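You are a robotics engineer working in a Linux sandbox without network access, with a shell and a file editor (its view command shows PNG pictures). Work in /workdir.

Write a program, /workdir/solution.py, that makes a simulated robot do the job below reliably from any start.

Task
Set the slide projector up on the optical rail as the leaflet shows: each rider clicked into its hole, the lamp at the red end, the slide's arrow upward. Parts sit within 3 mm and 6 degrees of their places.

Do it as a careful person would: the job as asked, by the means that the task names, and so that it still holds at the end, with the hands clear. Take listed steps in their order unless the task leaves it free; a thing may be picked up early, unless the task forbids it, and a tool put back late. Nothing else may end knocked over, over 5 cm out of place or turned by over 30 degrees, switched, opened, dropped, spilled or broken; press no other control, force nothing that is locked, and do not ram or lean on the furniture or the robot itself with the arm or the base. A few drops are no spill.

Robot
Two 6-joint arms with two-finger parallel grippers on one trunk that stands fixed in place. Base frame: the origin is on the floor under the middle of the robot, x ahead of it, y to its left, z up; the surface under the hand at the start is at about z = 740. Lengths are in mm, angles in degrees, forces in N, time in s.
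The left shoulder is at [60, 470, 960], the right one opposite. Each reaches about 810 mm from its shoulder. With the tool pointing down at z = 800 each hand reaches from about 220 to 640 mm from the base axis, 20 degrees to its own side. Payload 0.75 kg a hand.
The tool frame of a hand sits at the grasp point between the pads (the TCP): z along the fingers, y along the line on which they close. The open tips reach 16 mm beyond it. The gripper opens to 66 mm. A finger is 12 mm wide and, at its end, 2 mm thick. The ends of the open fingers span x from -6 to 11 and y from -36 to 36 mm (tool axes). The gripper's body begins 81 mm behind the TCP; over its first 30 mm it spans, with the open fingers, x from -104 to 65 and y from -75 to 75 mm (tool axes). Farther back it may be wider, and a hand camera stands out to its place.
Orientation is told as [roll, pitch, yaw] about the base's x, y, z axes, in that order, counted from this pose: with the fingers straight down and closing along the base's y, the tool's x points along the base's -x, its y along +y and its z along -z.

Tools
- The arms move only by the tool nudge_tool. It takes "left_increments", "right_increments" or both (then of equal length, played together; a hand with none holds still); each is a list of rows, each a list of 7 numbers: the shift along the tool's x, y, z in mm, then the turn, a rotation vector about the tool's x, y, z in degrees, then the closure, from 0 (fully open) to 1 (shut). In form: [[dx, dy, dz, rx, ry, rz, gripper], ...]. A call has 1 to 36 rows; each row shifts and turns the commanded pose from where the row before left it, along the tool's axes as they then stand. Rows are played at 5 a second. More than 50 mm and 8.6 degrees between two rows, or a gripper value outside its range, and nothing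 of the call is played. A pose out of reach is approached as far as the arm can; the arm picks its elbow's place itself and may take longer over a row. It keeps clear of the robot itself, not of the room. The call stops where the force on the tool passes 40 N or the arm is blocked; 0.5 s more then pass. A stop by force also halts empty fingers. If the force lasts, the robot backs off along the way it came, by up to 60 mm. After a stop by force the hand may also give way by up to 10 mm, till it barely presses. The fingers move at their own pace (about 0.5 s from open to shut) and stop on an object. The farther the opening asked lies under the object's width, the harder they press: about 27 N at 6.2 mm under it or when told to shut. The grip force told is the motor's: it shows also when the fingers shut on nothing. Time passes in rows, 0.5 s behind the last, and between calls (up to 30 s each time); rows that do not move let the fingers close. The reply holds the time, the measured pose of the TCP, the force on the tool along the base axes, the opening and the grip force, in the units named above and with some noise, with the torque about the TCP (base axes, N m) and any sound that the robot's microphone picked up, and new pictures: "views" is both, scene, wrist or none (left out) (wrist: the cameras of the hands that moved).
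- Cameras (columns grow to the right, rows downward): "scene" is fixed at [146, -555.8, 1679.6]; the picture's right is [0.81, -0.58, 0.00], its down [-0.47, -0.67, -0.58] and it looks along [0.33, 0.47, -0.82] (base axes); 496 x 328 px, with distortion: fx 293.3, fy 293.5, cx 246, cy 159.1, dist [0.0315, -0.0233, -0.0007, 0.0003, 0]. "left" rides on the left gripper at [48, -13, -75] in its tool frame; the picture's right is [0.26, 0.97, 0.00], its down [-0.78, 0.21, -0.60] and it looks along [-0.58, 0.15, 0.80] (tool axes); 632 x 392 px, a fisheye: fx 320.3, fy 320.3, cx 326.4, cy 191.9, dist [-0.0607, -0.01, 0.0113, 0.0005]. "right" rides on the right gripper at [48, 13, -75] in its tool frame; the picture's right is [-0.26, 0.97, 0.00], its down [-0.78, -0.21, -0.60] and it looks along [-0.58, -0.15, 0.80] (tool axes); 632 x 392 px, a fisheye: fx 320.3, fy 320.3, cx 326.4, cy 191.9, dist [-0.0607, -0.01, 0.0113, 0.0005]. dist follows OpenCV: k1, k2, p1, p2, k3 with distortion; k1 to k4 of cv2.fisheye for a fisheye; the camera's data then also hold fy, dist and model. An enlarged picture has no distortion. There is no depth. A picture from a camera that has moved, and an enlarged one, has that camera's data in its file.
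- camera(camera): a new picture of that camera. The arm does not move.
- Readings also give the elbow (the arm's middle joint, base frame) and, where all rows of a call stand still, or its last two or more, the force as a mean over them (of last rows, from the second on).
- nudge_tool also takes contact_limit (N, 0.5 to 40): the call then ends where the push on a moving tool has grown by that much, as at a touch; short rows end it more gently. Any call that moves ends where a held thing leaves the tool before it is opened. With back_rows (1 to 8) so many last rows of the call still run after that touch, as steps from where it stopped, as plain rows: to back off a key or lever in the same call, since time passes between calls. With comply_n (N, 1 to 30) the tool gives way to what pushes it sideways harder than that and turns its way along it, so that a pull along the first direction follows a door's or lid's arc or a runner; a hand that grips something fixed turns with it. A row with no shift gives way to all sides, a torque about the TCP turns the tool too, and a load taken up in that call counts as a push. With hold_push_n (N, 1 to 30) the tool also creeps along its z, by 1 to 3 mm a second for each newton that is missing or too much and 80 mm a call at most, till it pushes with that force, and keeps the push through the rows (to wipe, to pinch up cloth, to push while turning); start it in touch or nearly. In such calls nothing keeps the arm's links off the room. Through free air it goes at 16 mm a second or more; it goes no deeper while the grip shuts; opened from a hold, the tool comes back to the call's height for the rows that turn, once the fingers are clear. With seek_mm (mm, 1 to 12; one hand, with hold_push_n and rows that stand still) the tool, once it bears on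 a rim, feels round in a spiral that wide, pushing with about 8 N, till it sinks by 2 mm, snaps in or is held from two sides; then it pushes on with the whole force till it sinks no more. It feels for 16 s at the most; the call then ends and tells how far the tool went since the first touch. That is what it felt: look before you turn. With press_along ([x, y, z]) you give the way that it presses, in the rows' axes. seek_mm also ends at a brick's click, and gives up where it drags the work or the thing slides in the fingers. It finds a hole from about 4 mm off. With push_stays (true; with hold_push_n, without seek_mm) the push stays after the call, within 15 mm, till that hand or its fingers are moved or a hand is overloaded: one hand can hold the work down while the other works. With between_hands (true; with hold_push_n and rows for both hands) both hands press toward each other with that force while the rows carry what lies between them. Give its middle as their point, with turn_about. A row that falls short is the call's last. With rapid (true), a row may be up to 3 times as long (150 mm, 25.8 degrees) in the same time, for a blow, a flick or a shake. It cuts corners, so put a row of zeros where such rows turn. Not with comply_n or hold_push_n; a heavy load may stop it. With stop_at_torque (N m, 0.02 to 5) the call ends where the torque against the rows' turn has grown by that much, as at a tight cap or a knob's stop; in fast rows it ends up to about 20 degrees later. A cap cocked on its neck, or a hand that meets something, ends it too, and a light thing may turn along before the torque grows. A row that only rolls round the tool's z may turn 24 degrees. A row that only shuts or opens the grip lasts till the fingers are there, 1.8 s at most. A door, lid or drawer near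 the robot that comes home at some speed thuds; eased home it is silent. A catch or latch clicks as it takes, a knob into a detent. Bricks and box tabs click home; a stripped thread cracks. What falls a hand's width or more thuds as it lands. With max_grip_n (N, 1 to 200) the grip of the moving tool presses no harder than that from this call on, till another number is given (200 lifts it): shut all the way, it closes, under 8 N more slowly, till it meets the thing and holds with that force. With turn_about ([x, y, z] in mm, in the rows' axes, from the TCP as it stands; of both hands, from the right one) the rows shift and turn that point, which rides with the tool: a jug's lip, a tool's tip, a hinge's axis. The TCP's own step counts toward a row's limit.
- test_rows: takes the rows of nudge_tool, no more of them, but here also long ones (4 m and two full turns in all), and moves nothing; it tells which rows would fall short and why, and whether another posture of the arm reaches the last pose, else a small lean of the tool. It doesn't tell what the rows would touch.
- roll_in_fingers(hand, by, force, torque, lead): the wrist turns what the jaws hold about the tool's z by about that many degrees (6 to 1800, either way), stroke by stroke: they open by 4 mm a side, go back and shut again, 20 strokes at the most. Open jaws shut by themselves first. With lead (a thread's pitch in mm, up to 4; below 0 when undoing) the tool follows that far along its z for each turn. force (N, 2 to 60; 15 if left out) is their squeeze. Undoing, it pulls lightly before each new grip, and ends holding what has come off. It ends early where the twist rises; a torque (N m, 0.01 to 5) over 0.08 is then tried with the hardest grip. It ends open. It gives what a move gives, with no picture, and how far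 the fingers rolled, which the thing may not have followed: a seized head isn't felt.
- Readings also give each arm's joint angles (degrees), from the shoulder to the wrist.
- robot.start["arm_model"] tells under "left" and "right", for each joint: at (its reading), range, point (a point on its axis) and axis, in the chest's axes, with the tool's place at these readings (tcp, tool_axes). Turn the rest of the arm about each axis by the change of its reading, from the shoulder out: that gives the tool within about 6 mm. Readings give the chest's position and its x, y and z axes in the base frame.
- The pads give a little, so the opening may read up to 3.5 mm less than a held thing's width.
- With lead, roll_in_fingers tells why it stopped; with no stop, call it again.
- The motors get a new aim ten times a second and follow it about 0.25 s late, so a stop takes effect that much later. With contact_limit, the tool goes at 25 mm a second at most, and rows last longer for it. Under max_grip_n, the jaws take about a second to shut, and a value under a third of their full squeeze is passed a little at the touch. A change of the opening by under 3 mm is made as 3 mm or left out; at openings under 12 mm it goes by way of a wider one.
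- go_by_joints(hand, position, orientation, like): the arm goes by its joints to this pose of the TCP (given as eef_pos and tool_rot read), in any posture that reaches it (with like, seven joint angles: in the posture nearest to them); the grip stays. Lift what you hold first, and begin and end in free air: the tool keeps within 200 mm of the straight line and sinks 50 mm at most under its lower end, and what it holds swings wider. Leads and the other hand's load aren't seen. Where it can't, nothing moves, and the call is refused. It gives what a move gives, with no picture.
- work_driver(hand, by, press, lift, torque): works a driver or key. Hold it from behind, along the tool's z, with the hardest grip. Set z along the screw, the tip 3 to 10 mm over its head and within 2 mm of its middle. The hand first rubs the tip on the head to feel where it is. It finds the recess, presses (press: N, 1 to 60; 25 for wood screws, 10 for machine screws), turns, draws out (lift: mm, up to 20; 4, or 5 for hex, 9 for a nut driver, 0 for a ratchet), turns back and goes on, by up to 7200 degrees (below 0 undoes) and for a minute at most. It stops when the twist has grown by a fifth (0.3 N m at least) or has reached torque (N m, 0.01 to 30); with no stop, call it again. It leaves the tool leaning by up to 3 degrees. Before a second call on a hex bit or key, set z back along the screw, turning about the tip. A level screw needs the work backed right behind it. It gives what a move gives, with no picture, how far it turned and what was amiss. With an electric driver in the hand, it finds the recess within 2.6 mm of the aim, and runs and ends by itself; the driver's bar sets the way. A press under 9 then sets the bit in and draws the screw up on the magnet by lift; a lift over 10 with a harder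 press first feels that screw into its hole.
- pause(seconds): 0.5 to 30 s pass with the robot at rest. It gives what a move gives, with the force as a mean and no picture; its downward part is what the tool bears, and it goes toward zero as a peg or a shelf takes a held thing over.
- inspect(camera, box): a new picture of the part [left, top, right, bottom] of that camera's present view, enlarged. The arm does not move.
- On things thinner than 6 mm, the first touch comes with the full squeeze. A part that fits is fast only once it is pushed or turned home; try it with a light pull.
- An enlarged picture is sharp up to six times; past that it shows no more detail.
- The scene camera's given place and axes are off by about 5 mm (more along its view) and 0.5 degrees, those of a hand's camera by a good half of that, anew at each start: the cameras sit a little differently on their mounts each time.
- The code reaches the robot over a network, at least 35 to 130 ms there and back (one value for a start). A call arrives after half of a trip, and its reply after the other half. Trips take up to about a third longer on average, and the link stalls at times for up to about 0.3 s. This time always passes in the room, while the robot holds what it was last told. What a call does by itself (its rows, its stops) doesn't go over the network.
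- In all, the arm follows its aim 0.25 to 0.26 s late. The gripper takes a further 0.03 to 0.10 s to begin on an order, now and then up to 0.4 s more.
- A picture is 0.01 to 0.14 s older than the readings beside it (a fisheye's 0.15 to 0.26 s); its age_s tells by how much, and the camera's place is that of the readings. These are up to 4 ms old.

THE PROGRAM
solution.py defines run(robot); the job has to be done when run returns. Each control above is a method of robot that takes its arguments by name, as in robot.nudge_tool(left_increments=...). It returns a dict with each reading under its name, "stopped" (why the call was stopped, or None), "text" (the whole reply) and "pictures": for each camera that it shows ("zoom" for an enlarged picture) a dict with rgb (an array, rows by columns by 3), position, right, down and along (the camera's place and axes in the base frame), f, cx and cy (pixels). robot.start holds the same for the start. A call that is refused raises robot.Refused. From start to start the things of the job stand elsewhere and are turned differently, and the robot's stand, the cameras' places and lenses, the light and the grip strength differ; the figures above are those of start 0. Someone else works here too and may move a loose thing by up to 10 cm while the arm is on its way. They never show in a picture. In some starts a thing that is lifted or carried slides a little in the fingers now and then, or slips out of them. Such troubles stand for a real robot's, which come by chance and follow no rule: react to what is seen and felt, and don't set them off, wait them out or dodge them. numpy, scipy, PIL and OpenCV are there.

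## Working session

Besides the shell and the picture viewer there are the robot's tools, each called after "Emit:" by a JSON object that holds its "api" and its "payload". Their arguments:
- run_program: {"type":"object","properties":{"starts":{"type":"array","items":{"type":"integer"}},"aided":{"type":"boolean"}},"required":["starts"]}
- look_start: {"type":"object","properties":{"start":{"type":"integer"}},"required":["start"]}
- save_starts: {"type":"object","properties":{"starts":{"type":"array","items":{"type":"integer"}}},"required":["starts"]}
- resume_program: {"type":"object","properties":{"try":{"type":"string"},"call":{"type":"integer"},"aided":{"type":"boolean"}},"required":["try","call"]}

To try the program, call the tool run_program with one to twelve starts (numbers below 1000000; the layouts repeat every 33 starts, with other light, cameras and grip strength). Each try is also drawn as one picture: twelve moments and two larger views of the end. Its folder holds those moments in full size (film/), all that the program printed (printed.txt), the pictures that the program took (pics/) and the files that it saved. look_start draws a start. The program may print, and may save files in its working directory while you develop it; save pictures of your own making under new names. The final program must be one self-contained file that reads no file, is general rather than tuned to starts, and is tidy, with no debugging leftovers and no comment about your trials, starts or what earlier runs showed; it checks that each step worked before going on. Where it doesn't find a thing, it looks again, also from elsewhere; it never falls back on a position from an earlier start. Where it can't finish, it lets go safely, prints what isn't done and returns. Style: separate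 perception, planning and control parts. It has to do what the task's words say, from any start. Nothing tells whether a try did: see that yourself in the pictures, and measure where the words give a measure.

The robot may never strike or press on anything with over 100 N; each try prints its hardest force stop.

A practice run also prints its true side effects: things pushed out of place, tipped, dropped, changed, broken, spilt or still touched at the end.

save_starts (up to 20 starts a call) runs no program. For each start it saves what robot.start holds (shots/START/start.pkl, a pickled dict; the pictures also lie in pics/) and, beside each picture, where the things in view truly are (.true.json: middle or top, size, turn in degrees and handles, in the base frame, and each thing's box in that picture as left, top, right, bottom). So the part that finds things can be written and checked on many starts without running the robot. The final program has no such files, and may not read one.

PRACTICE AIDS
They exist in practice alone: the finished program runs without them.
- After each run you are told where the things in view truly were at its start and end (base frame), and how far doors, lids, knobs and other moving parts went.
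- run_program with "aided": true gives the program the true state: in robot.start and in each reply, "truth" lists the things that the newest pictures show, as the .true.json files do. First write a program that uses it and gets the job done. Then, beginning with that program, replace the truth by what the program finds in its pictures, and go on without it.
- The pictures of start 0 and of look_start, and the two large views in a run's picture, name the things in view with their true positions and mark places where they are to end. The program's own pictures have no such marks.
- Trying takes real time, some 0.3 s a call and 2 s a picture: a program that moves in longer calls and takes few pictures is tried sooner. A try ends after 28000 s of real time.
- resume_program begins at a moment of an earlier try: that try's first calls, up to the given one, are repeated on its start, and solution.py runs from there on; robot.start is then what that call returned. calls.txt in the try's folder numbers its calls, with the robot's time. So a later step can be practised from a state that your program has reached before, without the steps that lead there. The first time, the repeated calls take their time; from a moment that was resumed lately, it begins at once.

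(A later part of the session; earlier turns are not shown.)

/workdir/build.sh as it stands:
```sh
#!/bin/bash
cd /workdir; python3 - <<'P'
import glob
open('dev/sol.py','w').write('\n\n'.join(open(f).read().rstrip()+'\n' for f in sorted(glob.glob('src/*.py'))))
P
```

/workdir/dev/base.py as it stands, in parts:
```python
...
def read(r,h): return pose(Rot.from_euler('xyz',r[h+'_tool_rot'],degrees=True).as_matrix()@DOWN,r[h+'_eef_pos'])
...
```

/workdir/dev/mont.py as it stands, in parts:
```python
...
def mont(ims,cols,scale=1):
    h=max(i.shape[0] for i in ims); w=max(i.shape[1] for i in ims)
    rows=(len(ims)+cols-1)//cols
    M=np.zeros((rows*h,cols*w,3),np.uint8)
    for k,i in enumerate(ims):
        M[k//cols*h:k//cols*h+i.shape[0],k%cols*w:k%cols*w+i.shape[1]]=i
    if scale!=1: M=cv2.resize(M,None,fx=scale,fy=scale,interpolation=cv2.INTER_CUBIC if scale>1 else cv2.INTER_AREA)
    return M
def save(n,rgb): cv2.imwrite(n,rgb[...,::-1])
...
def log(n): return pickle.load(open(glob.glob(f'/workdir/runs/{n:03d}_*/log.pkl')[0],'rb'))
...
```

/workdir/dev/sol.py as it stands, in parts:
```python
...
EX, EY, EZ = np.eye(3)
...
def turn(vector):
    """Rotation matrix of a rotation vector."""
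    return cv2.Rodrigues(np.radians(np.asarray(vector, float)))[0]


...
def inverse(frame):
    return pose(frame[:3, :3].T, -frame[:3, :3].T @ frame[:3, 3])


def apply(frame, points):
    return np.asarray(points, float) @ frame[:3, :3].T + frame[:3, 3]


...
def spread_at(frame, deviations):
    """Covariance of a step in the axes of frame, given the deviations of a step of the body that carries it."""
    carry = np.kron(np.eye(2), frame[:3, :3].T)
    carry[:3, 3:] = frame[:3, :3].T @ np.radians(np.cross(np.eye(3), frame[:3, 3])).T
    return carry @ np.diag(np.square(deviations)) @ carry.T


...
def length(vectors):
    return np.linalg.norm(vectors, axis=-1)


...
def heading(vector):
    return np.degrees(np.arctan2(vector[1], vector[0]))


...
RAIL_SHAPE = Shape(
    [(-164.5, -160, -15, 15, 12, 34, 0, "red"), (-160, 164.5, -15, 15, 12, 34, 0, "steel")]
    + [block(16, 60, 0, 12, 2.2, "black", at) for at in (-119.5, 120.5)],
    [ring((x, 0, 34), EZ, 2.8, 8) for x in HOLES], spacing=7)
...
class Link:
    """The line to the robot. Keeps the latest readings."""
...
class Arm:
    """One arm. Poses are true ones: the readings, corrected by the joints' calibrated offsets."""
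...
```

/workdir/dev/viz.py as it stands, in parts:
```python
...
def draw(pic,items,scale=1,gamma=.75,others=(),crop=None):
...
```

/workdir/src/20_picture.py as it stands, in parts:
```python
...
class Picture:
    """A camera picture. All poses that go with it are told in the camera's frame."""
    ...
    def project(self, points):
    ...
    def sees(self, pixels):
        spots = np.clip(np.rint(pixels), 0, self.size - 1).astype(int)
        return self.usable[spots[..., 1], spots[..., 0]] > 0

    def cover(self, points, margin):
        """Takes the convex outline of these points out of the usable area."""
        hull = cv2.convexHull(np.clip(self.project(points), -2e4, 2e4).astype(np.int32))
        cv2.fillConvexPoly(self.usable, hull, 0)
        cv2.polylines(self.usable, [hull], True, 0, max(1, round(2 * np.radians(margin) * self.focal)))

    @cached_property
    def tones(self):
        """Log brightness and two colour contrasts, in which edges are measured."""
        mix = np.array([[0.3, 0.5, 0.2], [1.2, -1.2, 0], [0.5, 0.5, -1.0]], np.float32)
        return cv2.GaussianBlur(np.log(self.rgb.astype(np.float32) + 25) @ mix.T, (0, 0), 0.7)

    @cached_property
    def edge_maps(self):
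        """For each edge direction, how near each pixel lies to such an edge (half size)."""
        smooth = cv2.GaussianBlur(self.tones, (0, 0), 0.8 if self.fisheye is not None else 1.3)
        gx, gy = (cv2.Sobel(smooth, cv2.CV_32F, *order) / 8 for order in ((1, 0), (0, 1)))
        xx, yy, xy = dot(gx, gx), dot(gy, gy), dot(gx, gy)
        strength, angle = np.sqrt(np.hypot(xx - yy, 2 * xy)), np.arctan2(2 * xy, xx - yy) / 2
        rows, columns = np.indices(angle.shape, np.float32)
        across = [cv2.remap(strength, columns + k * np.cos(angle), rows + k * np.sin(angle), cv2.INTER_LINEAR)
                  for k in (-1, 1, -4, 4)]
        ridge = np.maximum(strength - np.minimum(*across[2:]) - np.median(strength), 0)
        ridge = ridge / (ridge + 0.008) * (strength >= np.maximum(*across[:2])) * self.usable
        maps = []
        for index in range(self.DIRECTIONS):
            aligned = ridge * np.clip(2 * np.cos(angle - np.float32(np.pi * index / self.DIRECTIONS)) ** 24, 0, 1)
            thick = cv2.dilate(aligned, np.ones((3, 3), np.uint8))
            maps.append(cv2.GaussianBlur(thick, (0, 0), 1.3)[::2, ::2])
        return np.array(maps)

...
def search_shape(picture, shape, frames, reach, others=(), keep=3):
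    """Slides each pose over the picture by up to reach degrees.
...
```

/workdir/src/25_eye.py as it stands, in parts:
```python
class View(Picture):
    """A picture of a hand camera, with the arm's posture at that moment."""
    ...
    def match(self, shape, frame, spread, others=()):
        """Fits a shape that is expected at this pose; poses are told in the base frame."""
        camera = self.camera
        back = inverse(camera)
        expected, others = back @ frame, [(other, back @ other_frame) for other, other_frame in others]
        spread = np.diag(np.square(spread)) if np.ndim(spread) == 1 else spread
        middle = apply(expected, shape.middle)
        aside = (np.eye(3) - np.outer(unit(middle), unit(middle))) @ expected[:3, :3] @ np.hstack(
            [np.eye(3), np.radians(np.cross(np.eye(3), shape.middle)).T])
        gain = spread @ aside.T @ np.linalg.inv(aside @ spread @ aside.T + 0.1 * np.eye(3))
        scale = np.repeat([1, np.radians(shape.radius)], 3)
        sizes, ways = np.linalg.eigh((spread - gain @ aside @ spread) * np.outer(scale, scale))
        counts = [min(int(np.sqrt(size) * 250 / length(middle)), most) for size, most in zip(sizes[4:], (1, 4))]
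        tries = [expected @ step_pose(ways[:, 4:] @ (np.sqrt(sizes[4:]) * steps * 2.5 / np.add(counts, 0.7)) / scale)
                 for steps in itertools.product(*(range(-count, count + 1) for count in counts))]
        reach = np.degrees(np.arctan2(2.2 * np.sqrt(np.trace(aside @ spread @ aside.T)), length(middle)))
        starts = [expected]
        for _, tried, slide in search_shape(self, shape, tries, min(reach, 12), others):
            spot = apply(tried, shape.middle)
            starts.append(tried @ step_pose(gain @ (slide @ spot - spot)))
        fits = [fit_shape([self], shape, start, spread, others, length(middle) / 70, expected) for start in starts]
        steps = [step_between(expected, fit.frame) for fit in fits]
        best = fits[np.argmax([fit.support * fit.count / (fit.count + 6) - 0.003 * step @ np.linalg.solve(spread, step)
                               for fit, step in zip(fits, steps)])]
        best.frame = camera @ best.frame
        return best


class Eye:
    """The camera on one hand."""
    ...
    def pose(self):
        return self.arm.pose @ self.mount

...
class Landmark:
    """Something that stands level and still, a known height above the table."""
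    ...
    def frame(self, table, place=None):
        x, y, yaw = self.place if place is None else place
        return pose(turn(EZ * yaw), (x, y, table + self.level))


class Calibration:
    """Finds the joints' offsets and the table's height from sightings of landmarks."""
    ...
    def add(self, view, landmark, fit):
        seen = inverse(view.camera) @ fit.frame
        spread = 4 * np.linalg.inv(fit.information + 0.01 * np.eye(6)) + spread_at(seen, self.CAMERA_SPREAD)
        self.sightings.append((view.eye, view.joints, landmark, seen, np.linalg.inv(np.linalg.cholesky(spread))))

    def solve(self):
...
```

Emit:
{"api": "run_program", "payload": {"starts": [2,23], "aided": true}}

```text
start 2: the program ran to its end; ended at 36 s after 27 calls; force stops 0; side effects: none; picture: runs/020_start2/film.png
truly, at the start (base frame, mm): optical rail middle [486.0, -27.0, 757.0], turned 82.0 degrees; green lamp house middle [445.0, 555.0, 767.0], turned 70.0 degrees; black mount holder middle [603.0, 217.0, 787.0], turned -90.0 degrees; black mount holder middle [603.0, 292.0, 787.0], turned -90.0 degrees; black mount holder middle [623.0, -308.0, 787.0], turned -92.0 degrees; white screen middle [602.0, -462.0, 805.0], turned -92.0 degrees; yellow filter middle [603.0, 372.0, 774.0], turned -90.0 degrees; blue condenser lens middle [427.0, -456.0, 774.0], turned -92.0 degrees; orange arrow slide middle [430.0, -376.0, 774.0], turned -92.0 degrees; grey rider middle [344.0, 193.0, 768.0], turned -25.0 degrees; grey rider middle [443.0, 299.0, 768.0], turned 176.0 degrees; grey rider middle [319.0, 357.0, 763.0], turned 99.0 degrees; grey rider middle [346.0, -297.0, 763.0], turned 40.0 degrees; grey rider middle [454.0, -253.0, 765.0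], turned 176.0 degrees; left optics parts board middle [503.0, 292.0, 753.0], turned -90.0 degrees; right optics parts board middle [520.0, -379.0, 753.0], turned -92.0 degrees
truly, at the end (base frame, mm): optical rail middle [486.0, -27.0, 757.0], turned 82.0 degrees; green lamp house middle [445.0, 555.0, 767.0], turned 70.0 degrees; black mount holder middle [603.0, 217.0, 787.0], turned -90.0 degrees; black mount holder middle [603.0, 292.0, 787.0], turned -90.0 degrees; black mount holder middle [623.0, -308.0, 787.0], turned -92.0 degrees; white screen middle [602.0, -462.0, 805.0], turned -92.0 degrees; yellow filter middle [603.0, 372.0, 774.0], turned -90.0 degrees; blue condenser lens middle [427.0, -456.0, 774.0], turned -92.0 degrees; orange arrow slide middle [430.0, -376.0, 774.0], turned -92.0 degrees; red projection lens middle [580.0, -381.0, 774.0], turned -92.0 degrees; grey rider middle [344.0, 193.0, 768.0], turned -25.0 degrees; grey rider middle [443.0, 299.0, 768.0], turned 176.0 degrees; grey rider middle [319.0, 357.0, 763.0], turned 99.0 degrees; grey rider middle [346.0, -297.0, 763.0], turned 40.0 degrees; grey rider middle [454.0, -253.0, 765.0], turned 176.0 degrees; right optics parts board middle [520.0, -379.0, 753.0], turned -92.0 degrees

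start 23: the program ran to its end; ended at 33 s after 27 calls; force stops 0; side effects: none; picture: runs/020_start23/film.png
truly, at the start (base frame, mm): optical rail middle [539.0, 40.0, 757.0], turned -132.0 degrees; green lamp house middle [768.0, 321.0, 767.0], turned -161.0 degrees; black mount holder middle [640.0, 273.0, 787.0], turned -93.0 degrees; black mount holder middle [645.0, 348.0, 787.0], turned -93.0 degrees; black mount holder middle [653.0, -227.0, 787.0], turned -90.0 degrees; white screen middle [638.0, -382.0, 805.0], turned -90.0 degrees; yellow filter middle [650.0, 428.0, 774.0], turned -93.0 degrees; blue condenser lens middle [463.0, -382.0, 774.0], turned -90.0 degrees; orange arrow slide middle [463.0, -302.0, 774.0], turned -90.0 degrees; red projection lens middle [613.0, -302.0, 774.0], turned -90.0 degrees; grey rider middle [364.0, 346.0, 759.0], turned -6.0 degrees; grey rider middle [475.0, 277.0, 768.0], turned 61.0 degrees; grey rider middle [390.0, 439.0, 765.0], turned 112.0 degrees; grey rider middle [435.0, -156.0, 763.0], turned -108.0 degrees; grey rider middle [565.0, -219.0, 768.0], turned 39.0 degrees; left optics parts board middle [545.0, 354.0, 753.0], turned -93.0 degrees
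truly, at the end (base frame, mm): optical rail middle [539.0, 40.0, 757.0], turned -132.0 degrees; green lamp house middle [768.0, 321.0, 767.0], turned -161.0 degrees; black mount holder middle [640.0, 273.0, 787.0], turned -93.0 degrees; black mount holder middle [645.0, 348.0, 787.0], turned -93.0 degrees; black mount holder middle [653.0, -227.0, 787.0], turned -90.0 degrees; white screen middle [638.0, -382.0, 805.0], turned -90.0 degrees; yellow filter middle [650.0, 428.0, 774.0], turned -93.0 degrees; blue condenser lens middle [463.0, -382.0, 774.0], turned -90.0 degrees; orange arrow slide middle [463.0, -302.0, 774.0], turned -90.0 degrees; red projection lens middle [613.0, -302.0, 774.0], turned -90.0 degrees; grey rider middle [364.0, 346.0, 759.0], turned -6.0 degrees; grey rider middle [475.0, 277.0, 768.0], turned 61.0 degrees; grey rider middle [390.0, 439.0, 765.0], turned 112.0 degrees; grey rider middle [435.0, -156.0, 763.0], turned -108.0 degrees; right optics parts board middle [553.0, -302.0, 753.0], turned -90.0 degrees; left optics parts board middle [545.0, 354.0, 753.0], turned -93.0 degrees
```

```bash
cd /workdir/dev; ls ../runs | tail -3; cat > t13.py <<'E'
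from viz import *
S,L=log(20)
for l in L: print(l[0],l[1][l[0]+'_joint angles'])
save('../tmp/a.png',mont([l[2]['rgb'][::-1,::-1] for l in L[:12]],4,.75))
E
python3 t13.py
```

```text
019_start5
020_start2
020_start23
right [49.9, -9.5, 0.0, 89.2, 0.2, 99.2, 0.1]
right [29.7, 45.9, 0.0, 49.3, 27.9, 72.3, -67.7]
right [48.6, 45.9, 0.0, 42.0, 0.0, 81.9, 1.5]
right [64.1, 48.8, 0.0, 43.2, -26.9, 75.0, 66.0]
right [29.9, -8.9, 0.0, 88.2, 0.6, 100.1, 0.1]
right [9.1, -7.8, 0.0, 88.3, 1.0, 99.8, -0.7]
left [50.2, -8.3, 0.0, 88.2, -0.3, 100.4, 0.0]
left [61.2, 35.5, 0.0, 68.5, -29.8, 65.8, 73.8]
left [44.4, 30.9, 0.0, 69.7, -1.0, 69.8, 2.8]
left [20.8, 45.6, 0.0, 50.0, 29.8, 80.8, -84.5]
left [30.1, -8.9, 0.0, 88.7, -0.1, 99.5, 0.0]
left [9.7, -8.1, 0.0, 88.7, 0.2, 99.9, -0.4]
left [-10.8, -8.3, 0.0, 89.0, 0.5, 99.5, -0.7]
```

View /workdir/tmp/a.png

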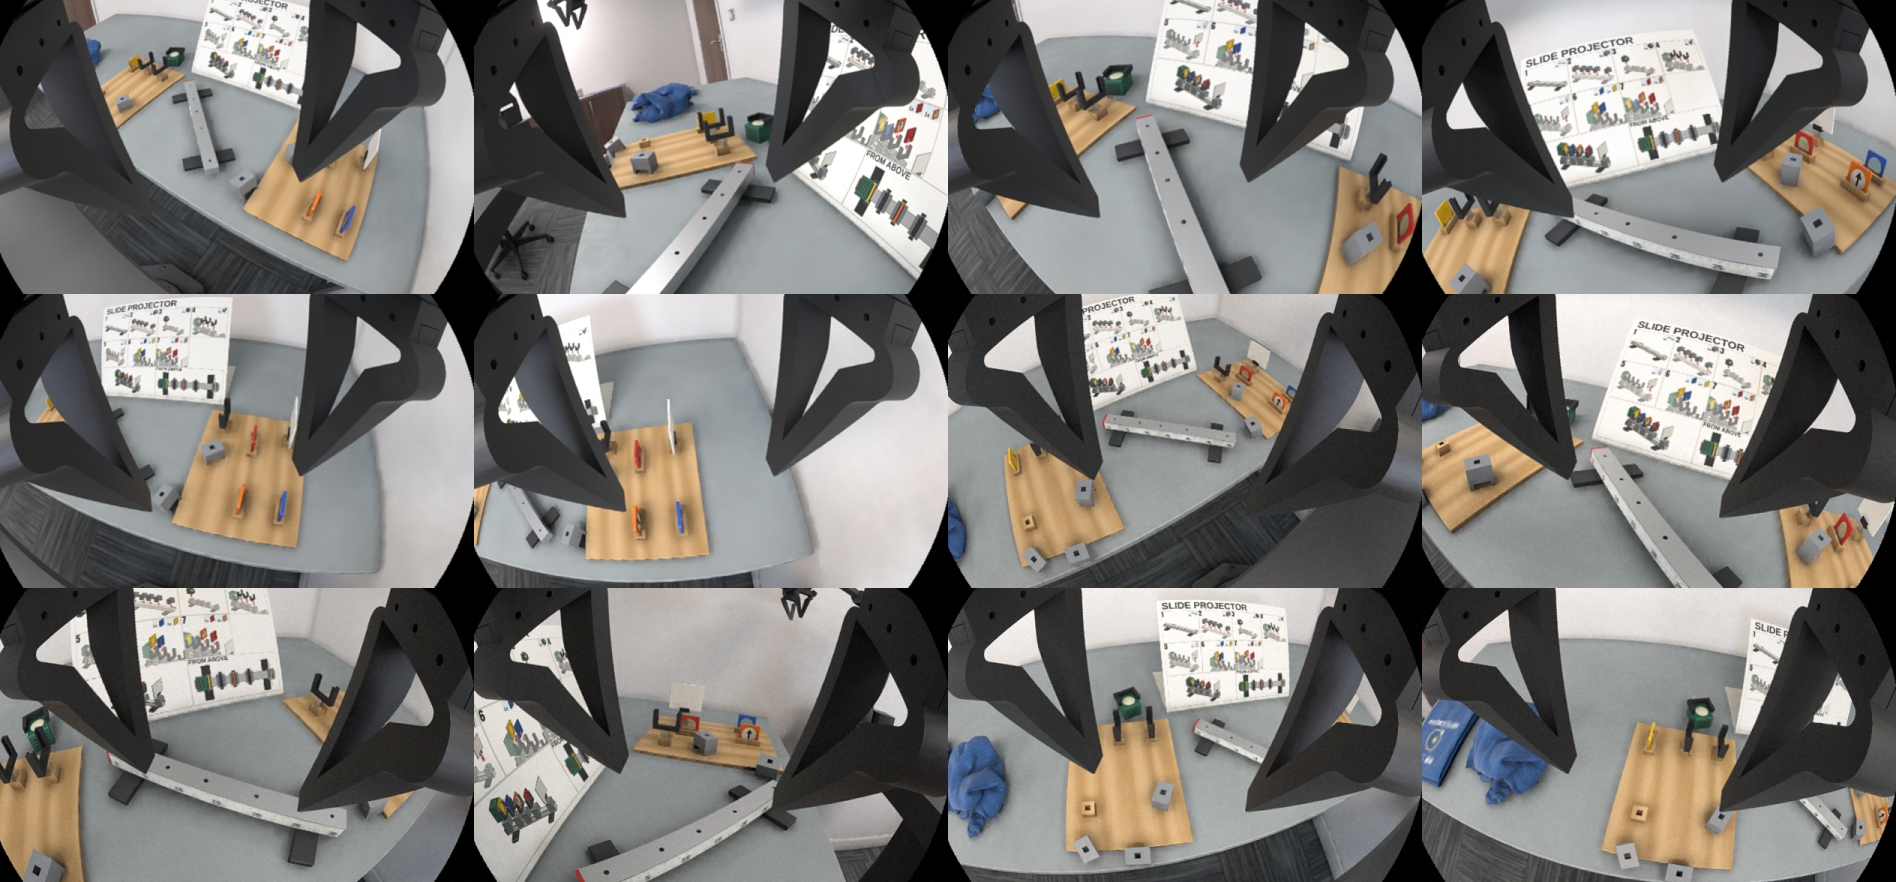

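```bash
cd /workdir; python3 - <<'E'
s=open('/workdir/src/20_picture.py').read()
s=s.replace('''    @cached_property
    def tones(''','''    def shrunk(self, focal):
        """The same picture with at most this focal length."""
        factor = min(1.0, focal / self.focal)
        if factor > 0.75:
            return self
        size = np.rint(self.size * factor).astype(int)
        factor = size[0] / self.size[0]
        small = Picture({"rgb": cv2.resize(self.rgb, size, interpolation=cv2.INTER_AREA), "f": self.focal * factor,
                         **dict(zip(("cx", "cy"), (self.centre + 0.5) * factor - 0.5))})
        small.fisheye = self.fisheye
        small.usable &= cv2.erode(cv2.resize(self.usable, size, interpolation=cv2.INTER_NEAREST_EXACT), None)
        return small

    @cached_property
    def colours(self):
        """Log brightness, red over green, and green over blue."""
        mix = np.array([[0.3, 0.5, 0.2], [1, -1, 0], [0, 1, -1]], np.float32)
        return np.log(cv2.GaussianBlur(self.rgb.astype(np.float32), (0, 0), 0.7) + 10) @ mix.T

    def sample(self, image, points):
        """The image's values at these points, and which of them are in view."""
        pixels = self.project(points)
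        spots = np.clip(np.rint(pixels), 0, self.size - 1).astype(int)
        return image[spots[..., 1], spots[..., 0]], self.sees(pixels)

    @cached_property
    def tones(''')
s=s.replace("0.8 if self.fisheye is not None else 1.3","0.6")
open('/workdir/src/20_picture.py','w').write(s)
s=open('/workdir/src/25_eye.py').read()
s=s.replace("search_shape(self, shape, tries,","search_shape(self.shrunk(1.6 * length(middle)), shape, tries,")
s=s.replace("int(np.sqrt(size) * 250 / length(middle))","int(np.sqrt(size) * 0.7)")
open('/workdir/src/25_eye.py','w').write(s)
E
cat > src/30_ground.py <<'E'
class Grid:
    """Square cells over the part of the table that the arms can get near."""

    LOW, HIGH = np.array([100.0, -860.0]), np.array([940.0, 860.0])

    def __init__(self, cell):
        self.cell = cell
        self.places = np.stack(np.meshgrid(*map(np.arange, self.LOW, self.HIGH, (cell, cell)), indexing="ij"), -1)
        self.size = np.array(self.places.shape[:2])

    def points(self, height):
        return np.dstack([self.places, np.full(self.size, height)])

    def at(self, image, points):
        spots = np.clip(np.rint((np.asarray(points)[..., :2] - self.LOW) / self.cell), 0, self.size - 1).astype(int)
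        return image[spots[..., 0], spots[..., 1]]

    def paint(self, image, points, value):
        """Fills the convex outline of these points."""
        spots = (np.reshape(points, (-1, np.shape(points)[-1]))[:, :2] - self.LOW)[:, ::-1] / self.cell
        cv2.fillConvexPoly(image, cv2.convexHull(np.rint(16 * spots).astype(np.int32)), float(value), shift=4)
        return image

    def disc(self, radius):
        span = np.arange(-int(radius / self.cell), int(radius / self.cell) + 1) * self.cell
        return (np.hypot(span, span[:, None]) <= radius).astype(np.uint8)


GROUND = Grid(4.0)


def table_colour(view, height):
    """The commonest nearly grey colour on the table in front of the robot."""
    points = GROUND.points(height)[::2, ::2]
    points = points[(abs(points[..., 0] - 500) < 220) & (abs(points[..., 1]) < 620)]
    colours, seen = view.sample(view.colours, apply(inverse(view.camera), points))
    colours = colours[seen & (abs(colours[:, 1:]).max(1) < 0.2) & (abs(colours[:, 0] - 4.9) < 0.5)]
    if len(colours) < 30:
        return np.array([4.9, 0.0, 0.0])
    near = length((colours[::len(colours) // 200 + 1, None] - colours) / [0.15, 0.025, 0.025]) < 1
    return np.median(colours[near[near.sum(1).argmax()]], axis=0)


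def guess_rail(view, height):
    """Poses at which the picture shows two dark feet with a bright bar between them."""
    brightness, seen = view.sample(view.colours[..., 0], apply(inverse(view.camera), GROUND.points(height + 12)))
    dark = np.clip((table_colour(view, height)[0] - brightness - 0.25) / 0.35, 0, 1)
    evidence = np.where(seen, dark, 0.25).astype(np.float32)
    span = np.arange(-44, 45) * GROUND.cell
    scores, yaws = [], np.arange(0, 180, 5)
    for yaw in yaws:
        x, y = np.moveaxis(abs(np.dstack(np.meshgrid(span, span, indexing="ij")) @ turn(EZ * yaw)[:2, :2]), -1, 0)
        feet = (abs(x - 120) < 16) & (y > 20) & (y < 60)
        around = (x < 165) & (y < 85) & ((abs(x - 120) > 28) | (y > 70) | (y < 10))
        scores.append(cv2.filter2D(evidence, -1, feet / feet.sum() - 1.5 * around / around.sum()))
    best, guesses = np.max(scores, axis=0), []
    for _ in range(3):
        cell = np.unravel_index(best.argmax(), best.shape)
        guesses.append(pose(turn(EZ * yaws[np.argmax([score[cell] for score in scores])]), (*GROUND.places[cell], height)))
        best[length(GROUND.places - GROUND.places[cell]) < 40] = -1
    return guesses
E
./build.sh; cat > dev/replay.py <<'E'
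from viz import *
import types,time
class Fake:
    Refused=KeyError
    def __init__(s,S): s.start=S
def load(path):
    S,L=pickle.load(open(path,'rb')); link=Link(Fake(S)); arms={h:Arm(link,h) for h in('right','left')}; eyes={h:Eye(a) for h,a in arms.items()}; V=[]
    for h,r,d in L: link.readings=r; V.append(View(d,eyes[h]))
    return list(arms.values()),V
def dr(v,items,**k): B=inverse(v.camera); return np.ascontiguousarray(draw(v,[(s,B@T) for s,T in items],**k)[::-1,::-1])
E
cat > dev/t14.py <<'E'
from replay import *
ims=[]
for s in (2,23):
    arms,V=load(f'../runs/020_start{s}/log.pkl'); cal=Calibration(arms); lm=None; seen=set()
    for v in V:
        t=time.time()
        if v.eye not in seen:
            G=guess_rail(v,740); print([(g[:2,3],round(heading(g[:3,0]))) for g in G],time.time()-t); seen.add(v.eye)
            fs=[v.match(RAIL_SHAPE,g,np.diag(np.square([8,8,1,.1,.1,3]))+spread_at(inverse(v.camera)@g,[4,4,12,2.5,2.5,2.5])) for g in G]; print([round(f.support,2) for f in fs])
            f=max(fs,key=lambda f:f.support); lm=lm or Landmark(f.frame,0)
        else:
            g=lm.frame(cal.table); f=v.match(RAIL_SHAPE,g,spread_at(inverse(v.camera)@g,[4,4,4,2,2,2]))
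        if f.support>.6 and f.count>80: cal.add(v,lm,f); cal.solve()
        print(round(f.support,2),f.count,v.eye.arm.offsets,lm.place,round(cal.table,1),round(time.time()-t,1),table_colour(v,740))
    M=[]
    for v in V:
        c,ok=v.sample(v.colours-table_colour(v,740),apply(inverse(v.camera),GROUND.points(744))); c[~ok]=np.nan; M.append(c)
    M=np.nan_to_num(np.nanmedian(M,0))[::-1,::-1]
    ims+=[np.repeat(np.clip(128+M[...,k:k+1]*g,0,255).astype(np.uint8),3,2) for k,g in((0,200),(1,1000),(2,1000))]
save('../tmp/a.png',mont(ims,3,1.4))
E
cd dev; python3 -W ignore t14.py
```

```text
[(array([512.,  -8.]), 80), (array([472.,  -4.]), 100), (array([552.,  -8.]), 100)] 0.3007068634033203
[np.float64(0.88), np.float64(0.33), np.float64(0.34)]
0.88 306 [ 0.    0.29  0.29 -0.66  1.67 -0.  ] [489.02 -30.66  80.86] 740.1 0.8 [ 5.08 -0.01  0.02]
0.92 192 [-0.    0.14 -0.02  0.03  2.46 -0.56] [479.15 -27.31  81.39] 740.3 0.3 [ 5.11 -0.    0.02]
0.92 273 [ 0.    0.11 -0.13 -0.06  2.67 -0.75] [478.46 -27.48  81.67] 740.2 0.3 [ 4.99 -0.01  0.02]
0.88 274 [ 0.    0.12 -0.15 -0.07  2.73 -0.84] [478.17 -27.46  81.77] 740.1 0.3 [ 5.06 -0.01  0.02]
0.8 111 [-0.    0.11 -0.14 -0.08  2.73 -0.8 ] [478.24 -27.52  81.73] 740.2 0.3 [ 5.04 -0.01  0.02]
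0.65 153 [-0.    0.08 -0.12 -0.12  2.72 -0.83] [478.33 -27.64  81.76] 740.3 0.3 [ 5.05 -0.01  0.02]
[(array([500., -32.]), 90), (array([460., -28.]), 70), (array([360., 164.]), 165)] 0.28955626487731934
[np.float64(0.87), np.float64(0.35), np.float64(0.28)]
0.87 304 [ 1.2   0.03  0.17 -2.93  0.9  -4.13] [476.68 -25.99  82.  ] 740.3 0.9 [ 5.05 -0.02  0.01]
0.86 271 [ 1.35  0.11  0.16 -3.31  0.64 -4.43] [479.75 -28.82  81.59] 740.0 0.4 [ 5.06 -0.02  0.01]
0.93 239 [ 1.36  0.1   0.15 -3.22  0.71 -4.28] [478.88 -27.95  81.68] 739.9 0.3 [ 4.99 -0.03  0.  ]
0.9 162 [ 1.39  0.14  0.16 -3.31  0.66 -4.24] [479.04 -28.09  81.65] 739.9 0.3 [ 5.04 -0.02  0.01]
0.79 77 [ 1.39  0.14  0.16 -3.31  0.66 -4.24] [479.04 -28.09  81.65] 739.9 0.2 [ 5.07 -0.02  0.01]
0.84 93 [ 1.41  0.08  0.24 -3.36  0.62 -4.25] [479.05 -28.09  81.63] 740.1 0.3 [ 5.05 -0.02  0.01]
0.9 92 [ 1.42  0.05  0.27 -3.4   0.57 -4.29] [479.24 -28.27  81.59] 740.3 0.3 [ 5.13 -0.02  0.  ]
[(array([524.,  44.]), 50), (array([668., 232.]), 55), (array([496.,  76.]), 30)] 0.2726554870605469
[np.float64(0.75), np.float64(0.46), np.float64(0.34)]
0.75 241 [ 0.   -0.09 -0.09 -0.19  0.25 -0.  ] [528.38  47.88  50.2 ] 739.9 0.7 [ 5.13 -0.03 -0.01]
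0.77 199 [ 0.    0.21 -0.41  0.18  0.27  2.41] [538.9   41.11  47.84] 739.5 0.3 [ 5.18 -0.03 -0.01]
0.75 184 [ 0.    0.23 -0.31  0.17  0.2   2.35] [538.61  40.61  47.81] 739.5 0.3 [ 5.12 -0.03 -0.01]
0.7 232 [-0.    0.25 -0.38  0.37  0.43  2.26] [536.69  41.69  47.88] 739.1 0.3 [ 5.09 -0.04 -0.01]
0.96 12 [-0.    0.25 -0.38  0.37  0.43  2.26] [536.69  41.69  47.88] 739.1 0.2 [ 5.1  -0.03 -0.01]
0.64 173 [ 0.    0.25 -0.38  0.37  0.41  2.29] [536.75  41.69  47.84] 739.1 0.3 [ 5.2  -0.03 -0.01]
[(array([528.,  68.]), 45), (array([448., 220.]), 0), (array([504., 100.]), 25)] 0.2763395309448242
[np.float64(0.74), np.float64(0.42), np.float64(0.35)]
0.74 281 [-0.11 -0.18 -0.42  2.38 -2.03  2.44] [538.23  40.37  47.65] 739.0 0.9 [ 5.08 -0.02  0.01]
0.74 204 [-0.15  0.24 -0.18  1.99 -3.09  1.63] [545.34  33.72  46.84] 738.6 0.4 [ 5.09 -0.02  0.01]
0.73 235 [-0.21  0.03  0.02  2.13 -3.07  1.66] [544.39  34.63  47.01] 738.2 0.3 [ 5.02 -0.03  0.01]
0.73 203 [-0.03  0.32 -0.32  1.9  -2.88  1.85] [544.89  34.27  46.89] 738.1 0.3 [ 4.98 -0.02  0.01]
0.81 136 [-0.06  0.36 -0.37  1.95 -2.88  1.77] [545.    34.21  46.86] 738.0 0.3 [ 5.16 -0.02  0.01]
0.76 153 [-0.04  0.35 -0.36  1.93 -2.9   1.82] [545.02  34.15  46.89] 738.1 0.4 [ 5.16 -0.02  0.01]
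0.78 125 [-0.04  0.35 -0.35  1.92 -2.9   1.81] [545.    34.2   46.86] 738.1 0.4 [ 5.16 -0.02  0.01]
```

View /workdir/tmp/a.png

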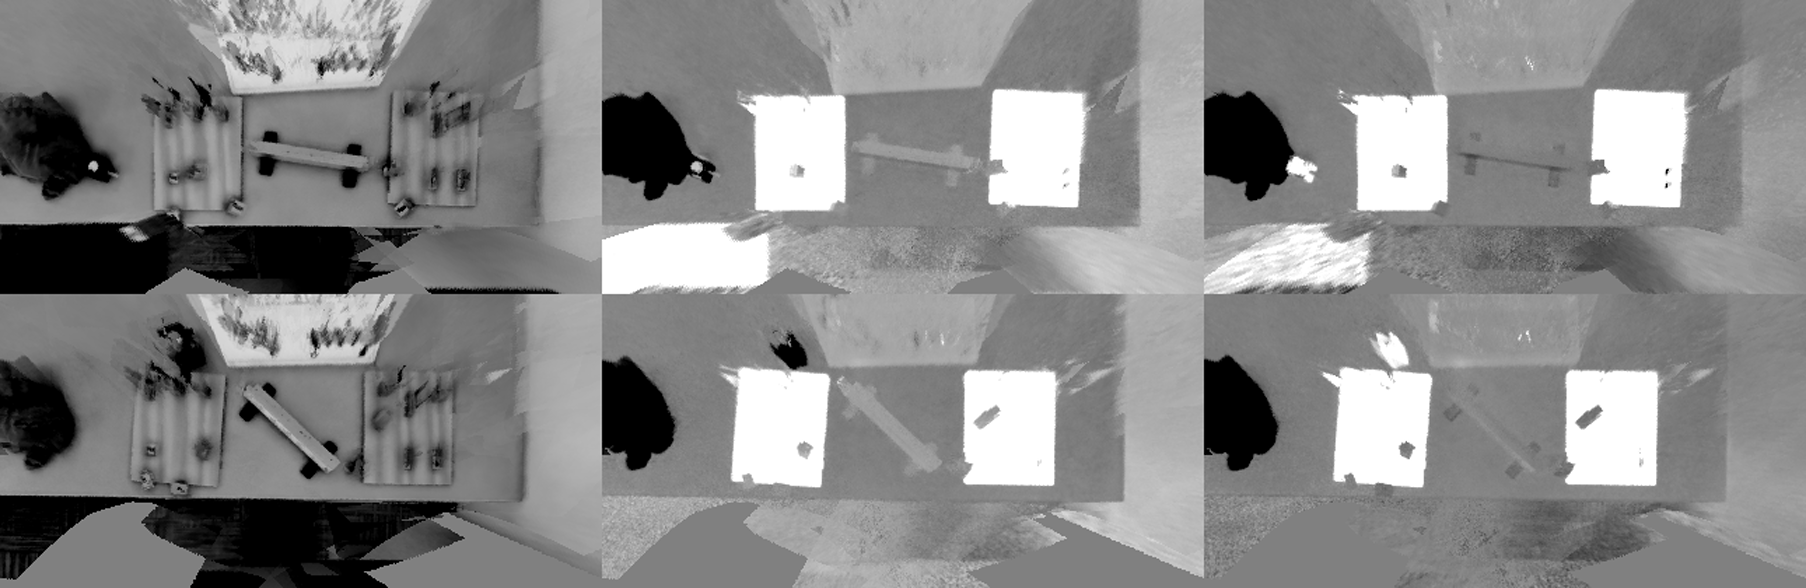

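```bash
cd /workdir && cat build.sh && wc -l src/*.py dev/*.py && ls runs
```

```text
#!/bin/bash
cd /workdir; python3 - <<'P'
import glob
open('dev/sol.py','w').write('\n\n'.join(open(f).read().rstrip()+'\n' for f in sorted(glob.glob('src/*.py'))))
P
   101 src/00_head.py
    63 src/05_kin.py
    93 src/10_shape.py
    39 src/12_kit.py
    19 src/15_gripper.py
   228 src/20_picture.py
   118 src/25_eye.py
    61 src/30_ground.py
   148 src/60_arm.py
    72 dev/base.py
    59 dev/ex.py
    30 dev/lsq.py
    28 dev/mont.py
     6 dev/mv.py
    10 dev/replay.py
   886 dev/sol.py
    24 dev/t1.py
     6 dev/t10.py
     4 dev/t11.py
     4 dev/t12.py
     4 dev/t13.py
    20 dev/t14.py
    45 dev/t2.py
    16 dev/t3.py
    33 dev/t4.py
    35 dev/t5.py
    15 dev/t6.py
    20 dev/t7.py
    25 dev/t8.py
    16 dev/t9.py
    34 dev/viz.py
  2262 total
002_start0
004_start0
005_start0
006_start0
007_start3
008_start3
009_start5
010_start3
011_start3
012_start0
012_start3
013_start3
014_start3
015_start3
016_start3
017_start3
018_start5
019_start5
020_start2
020_start23
```

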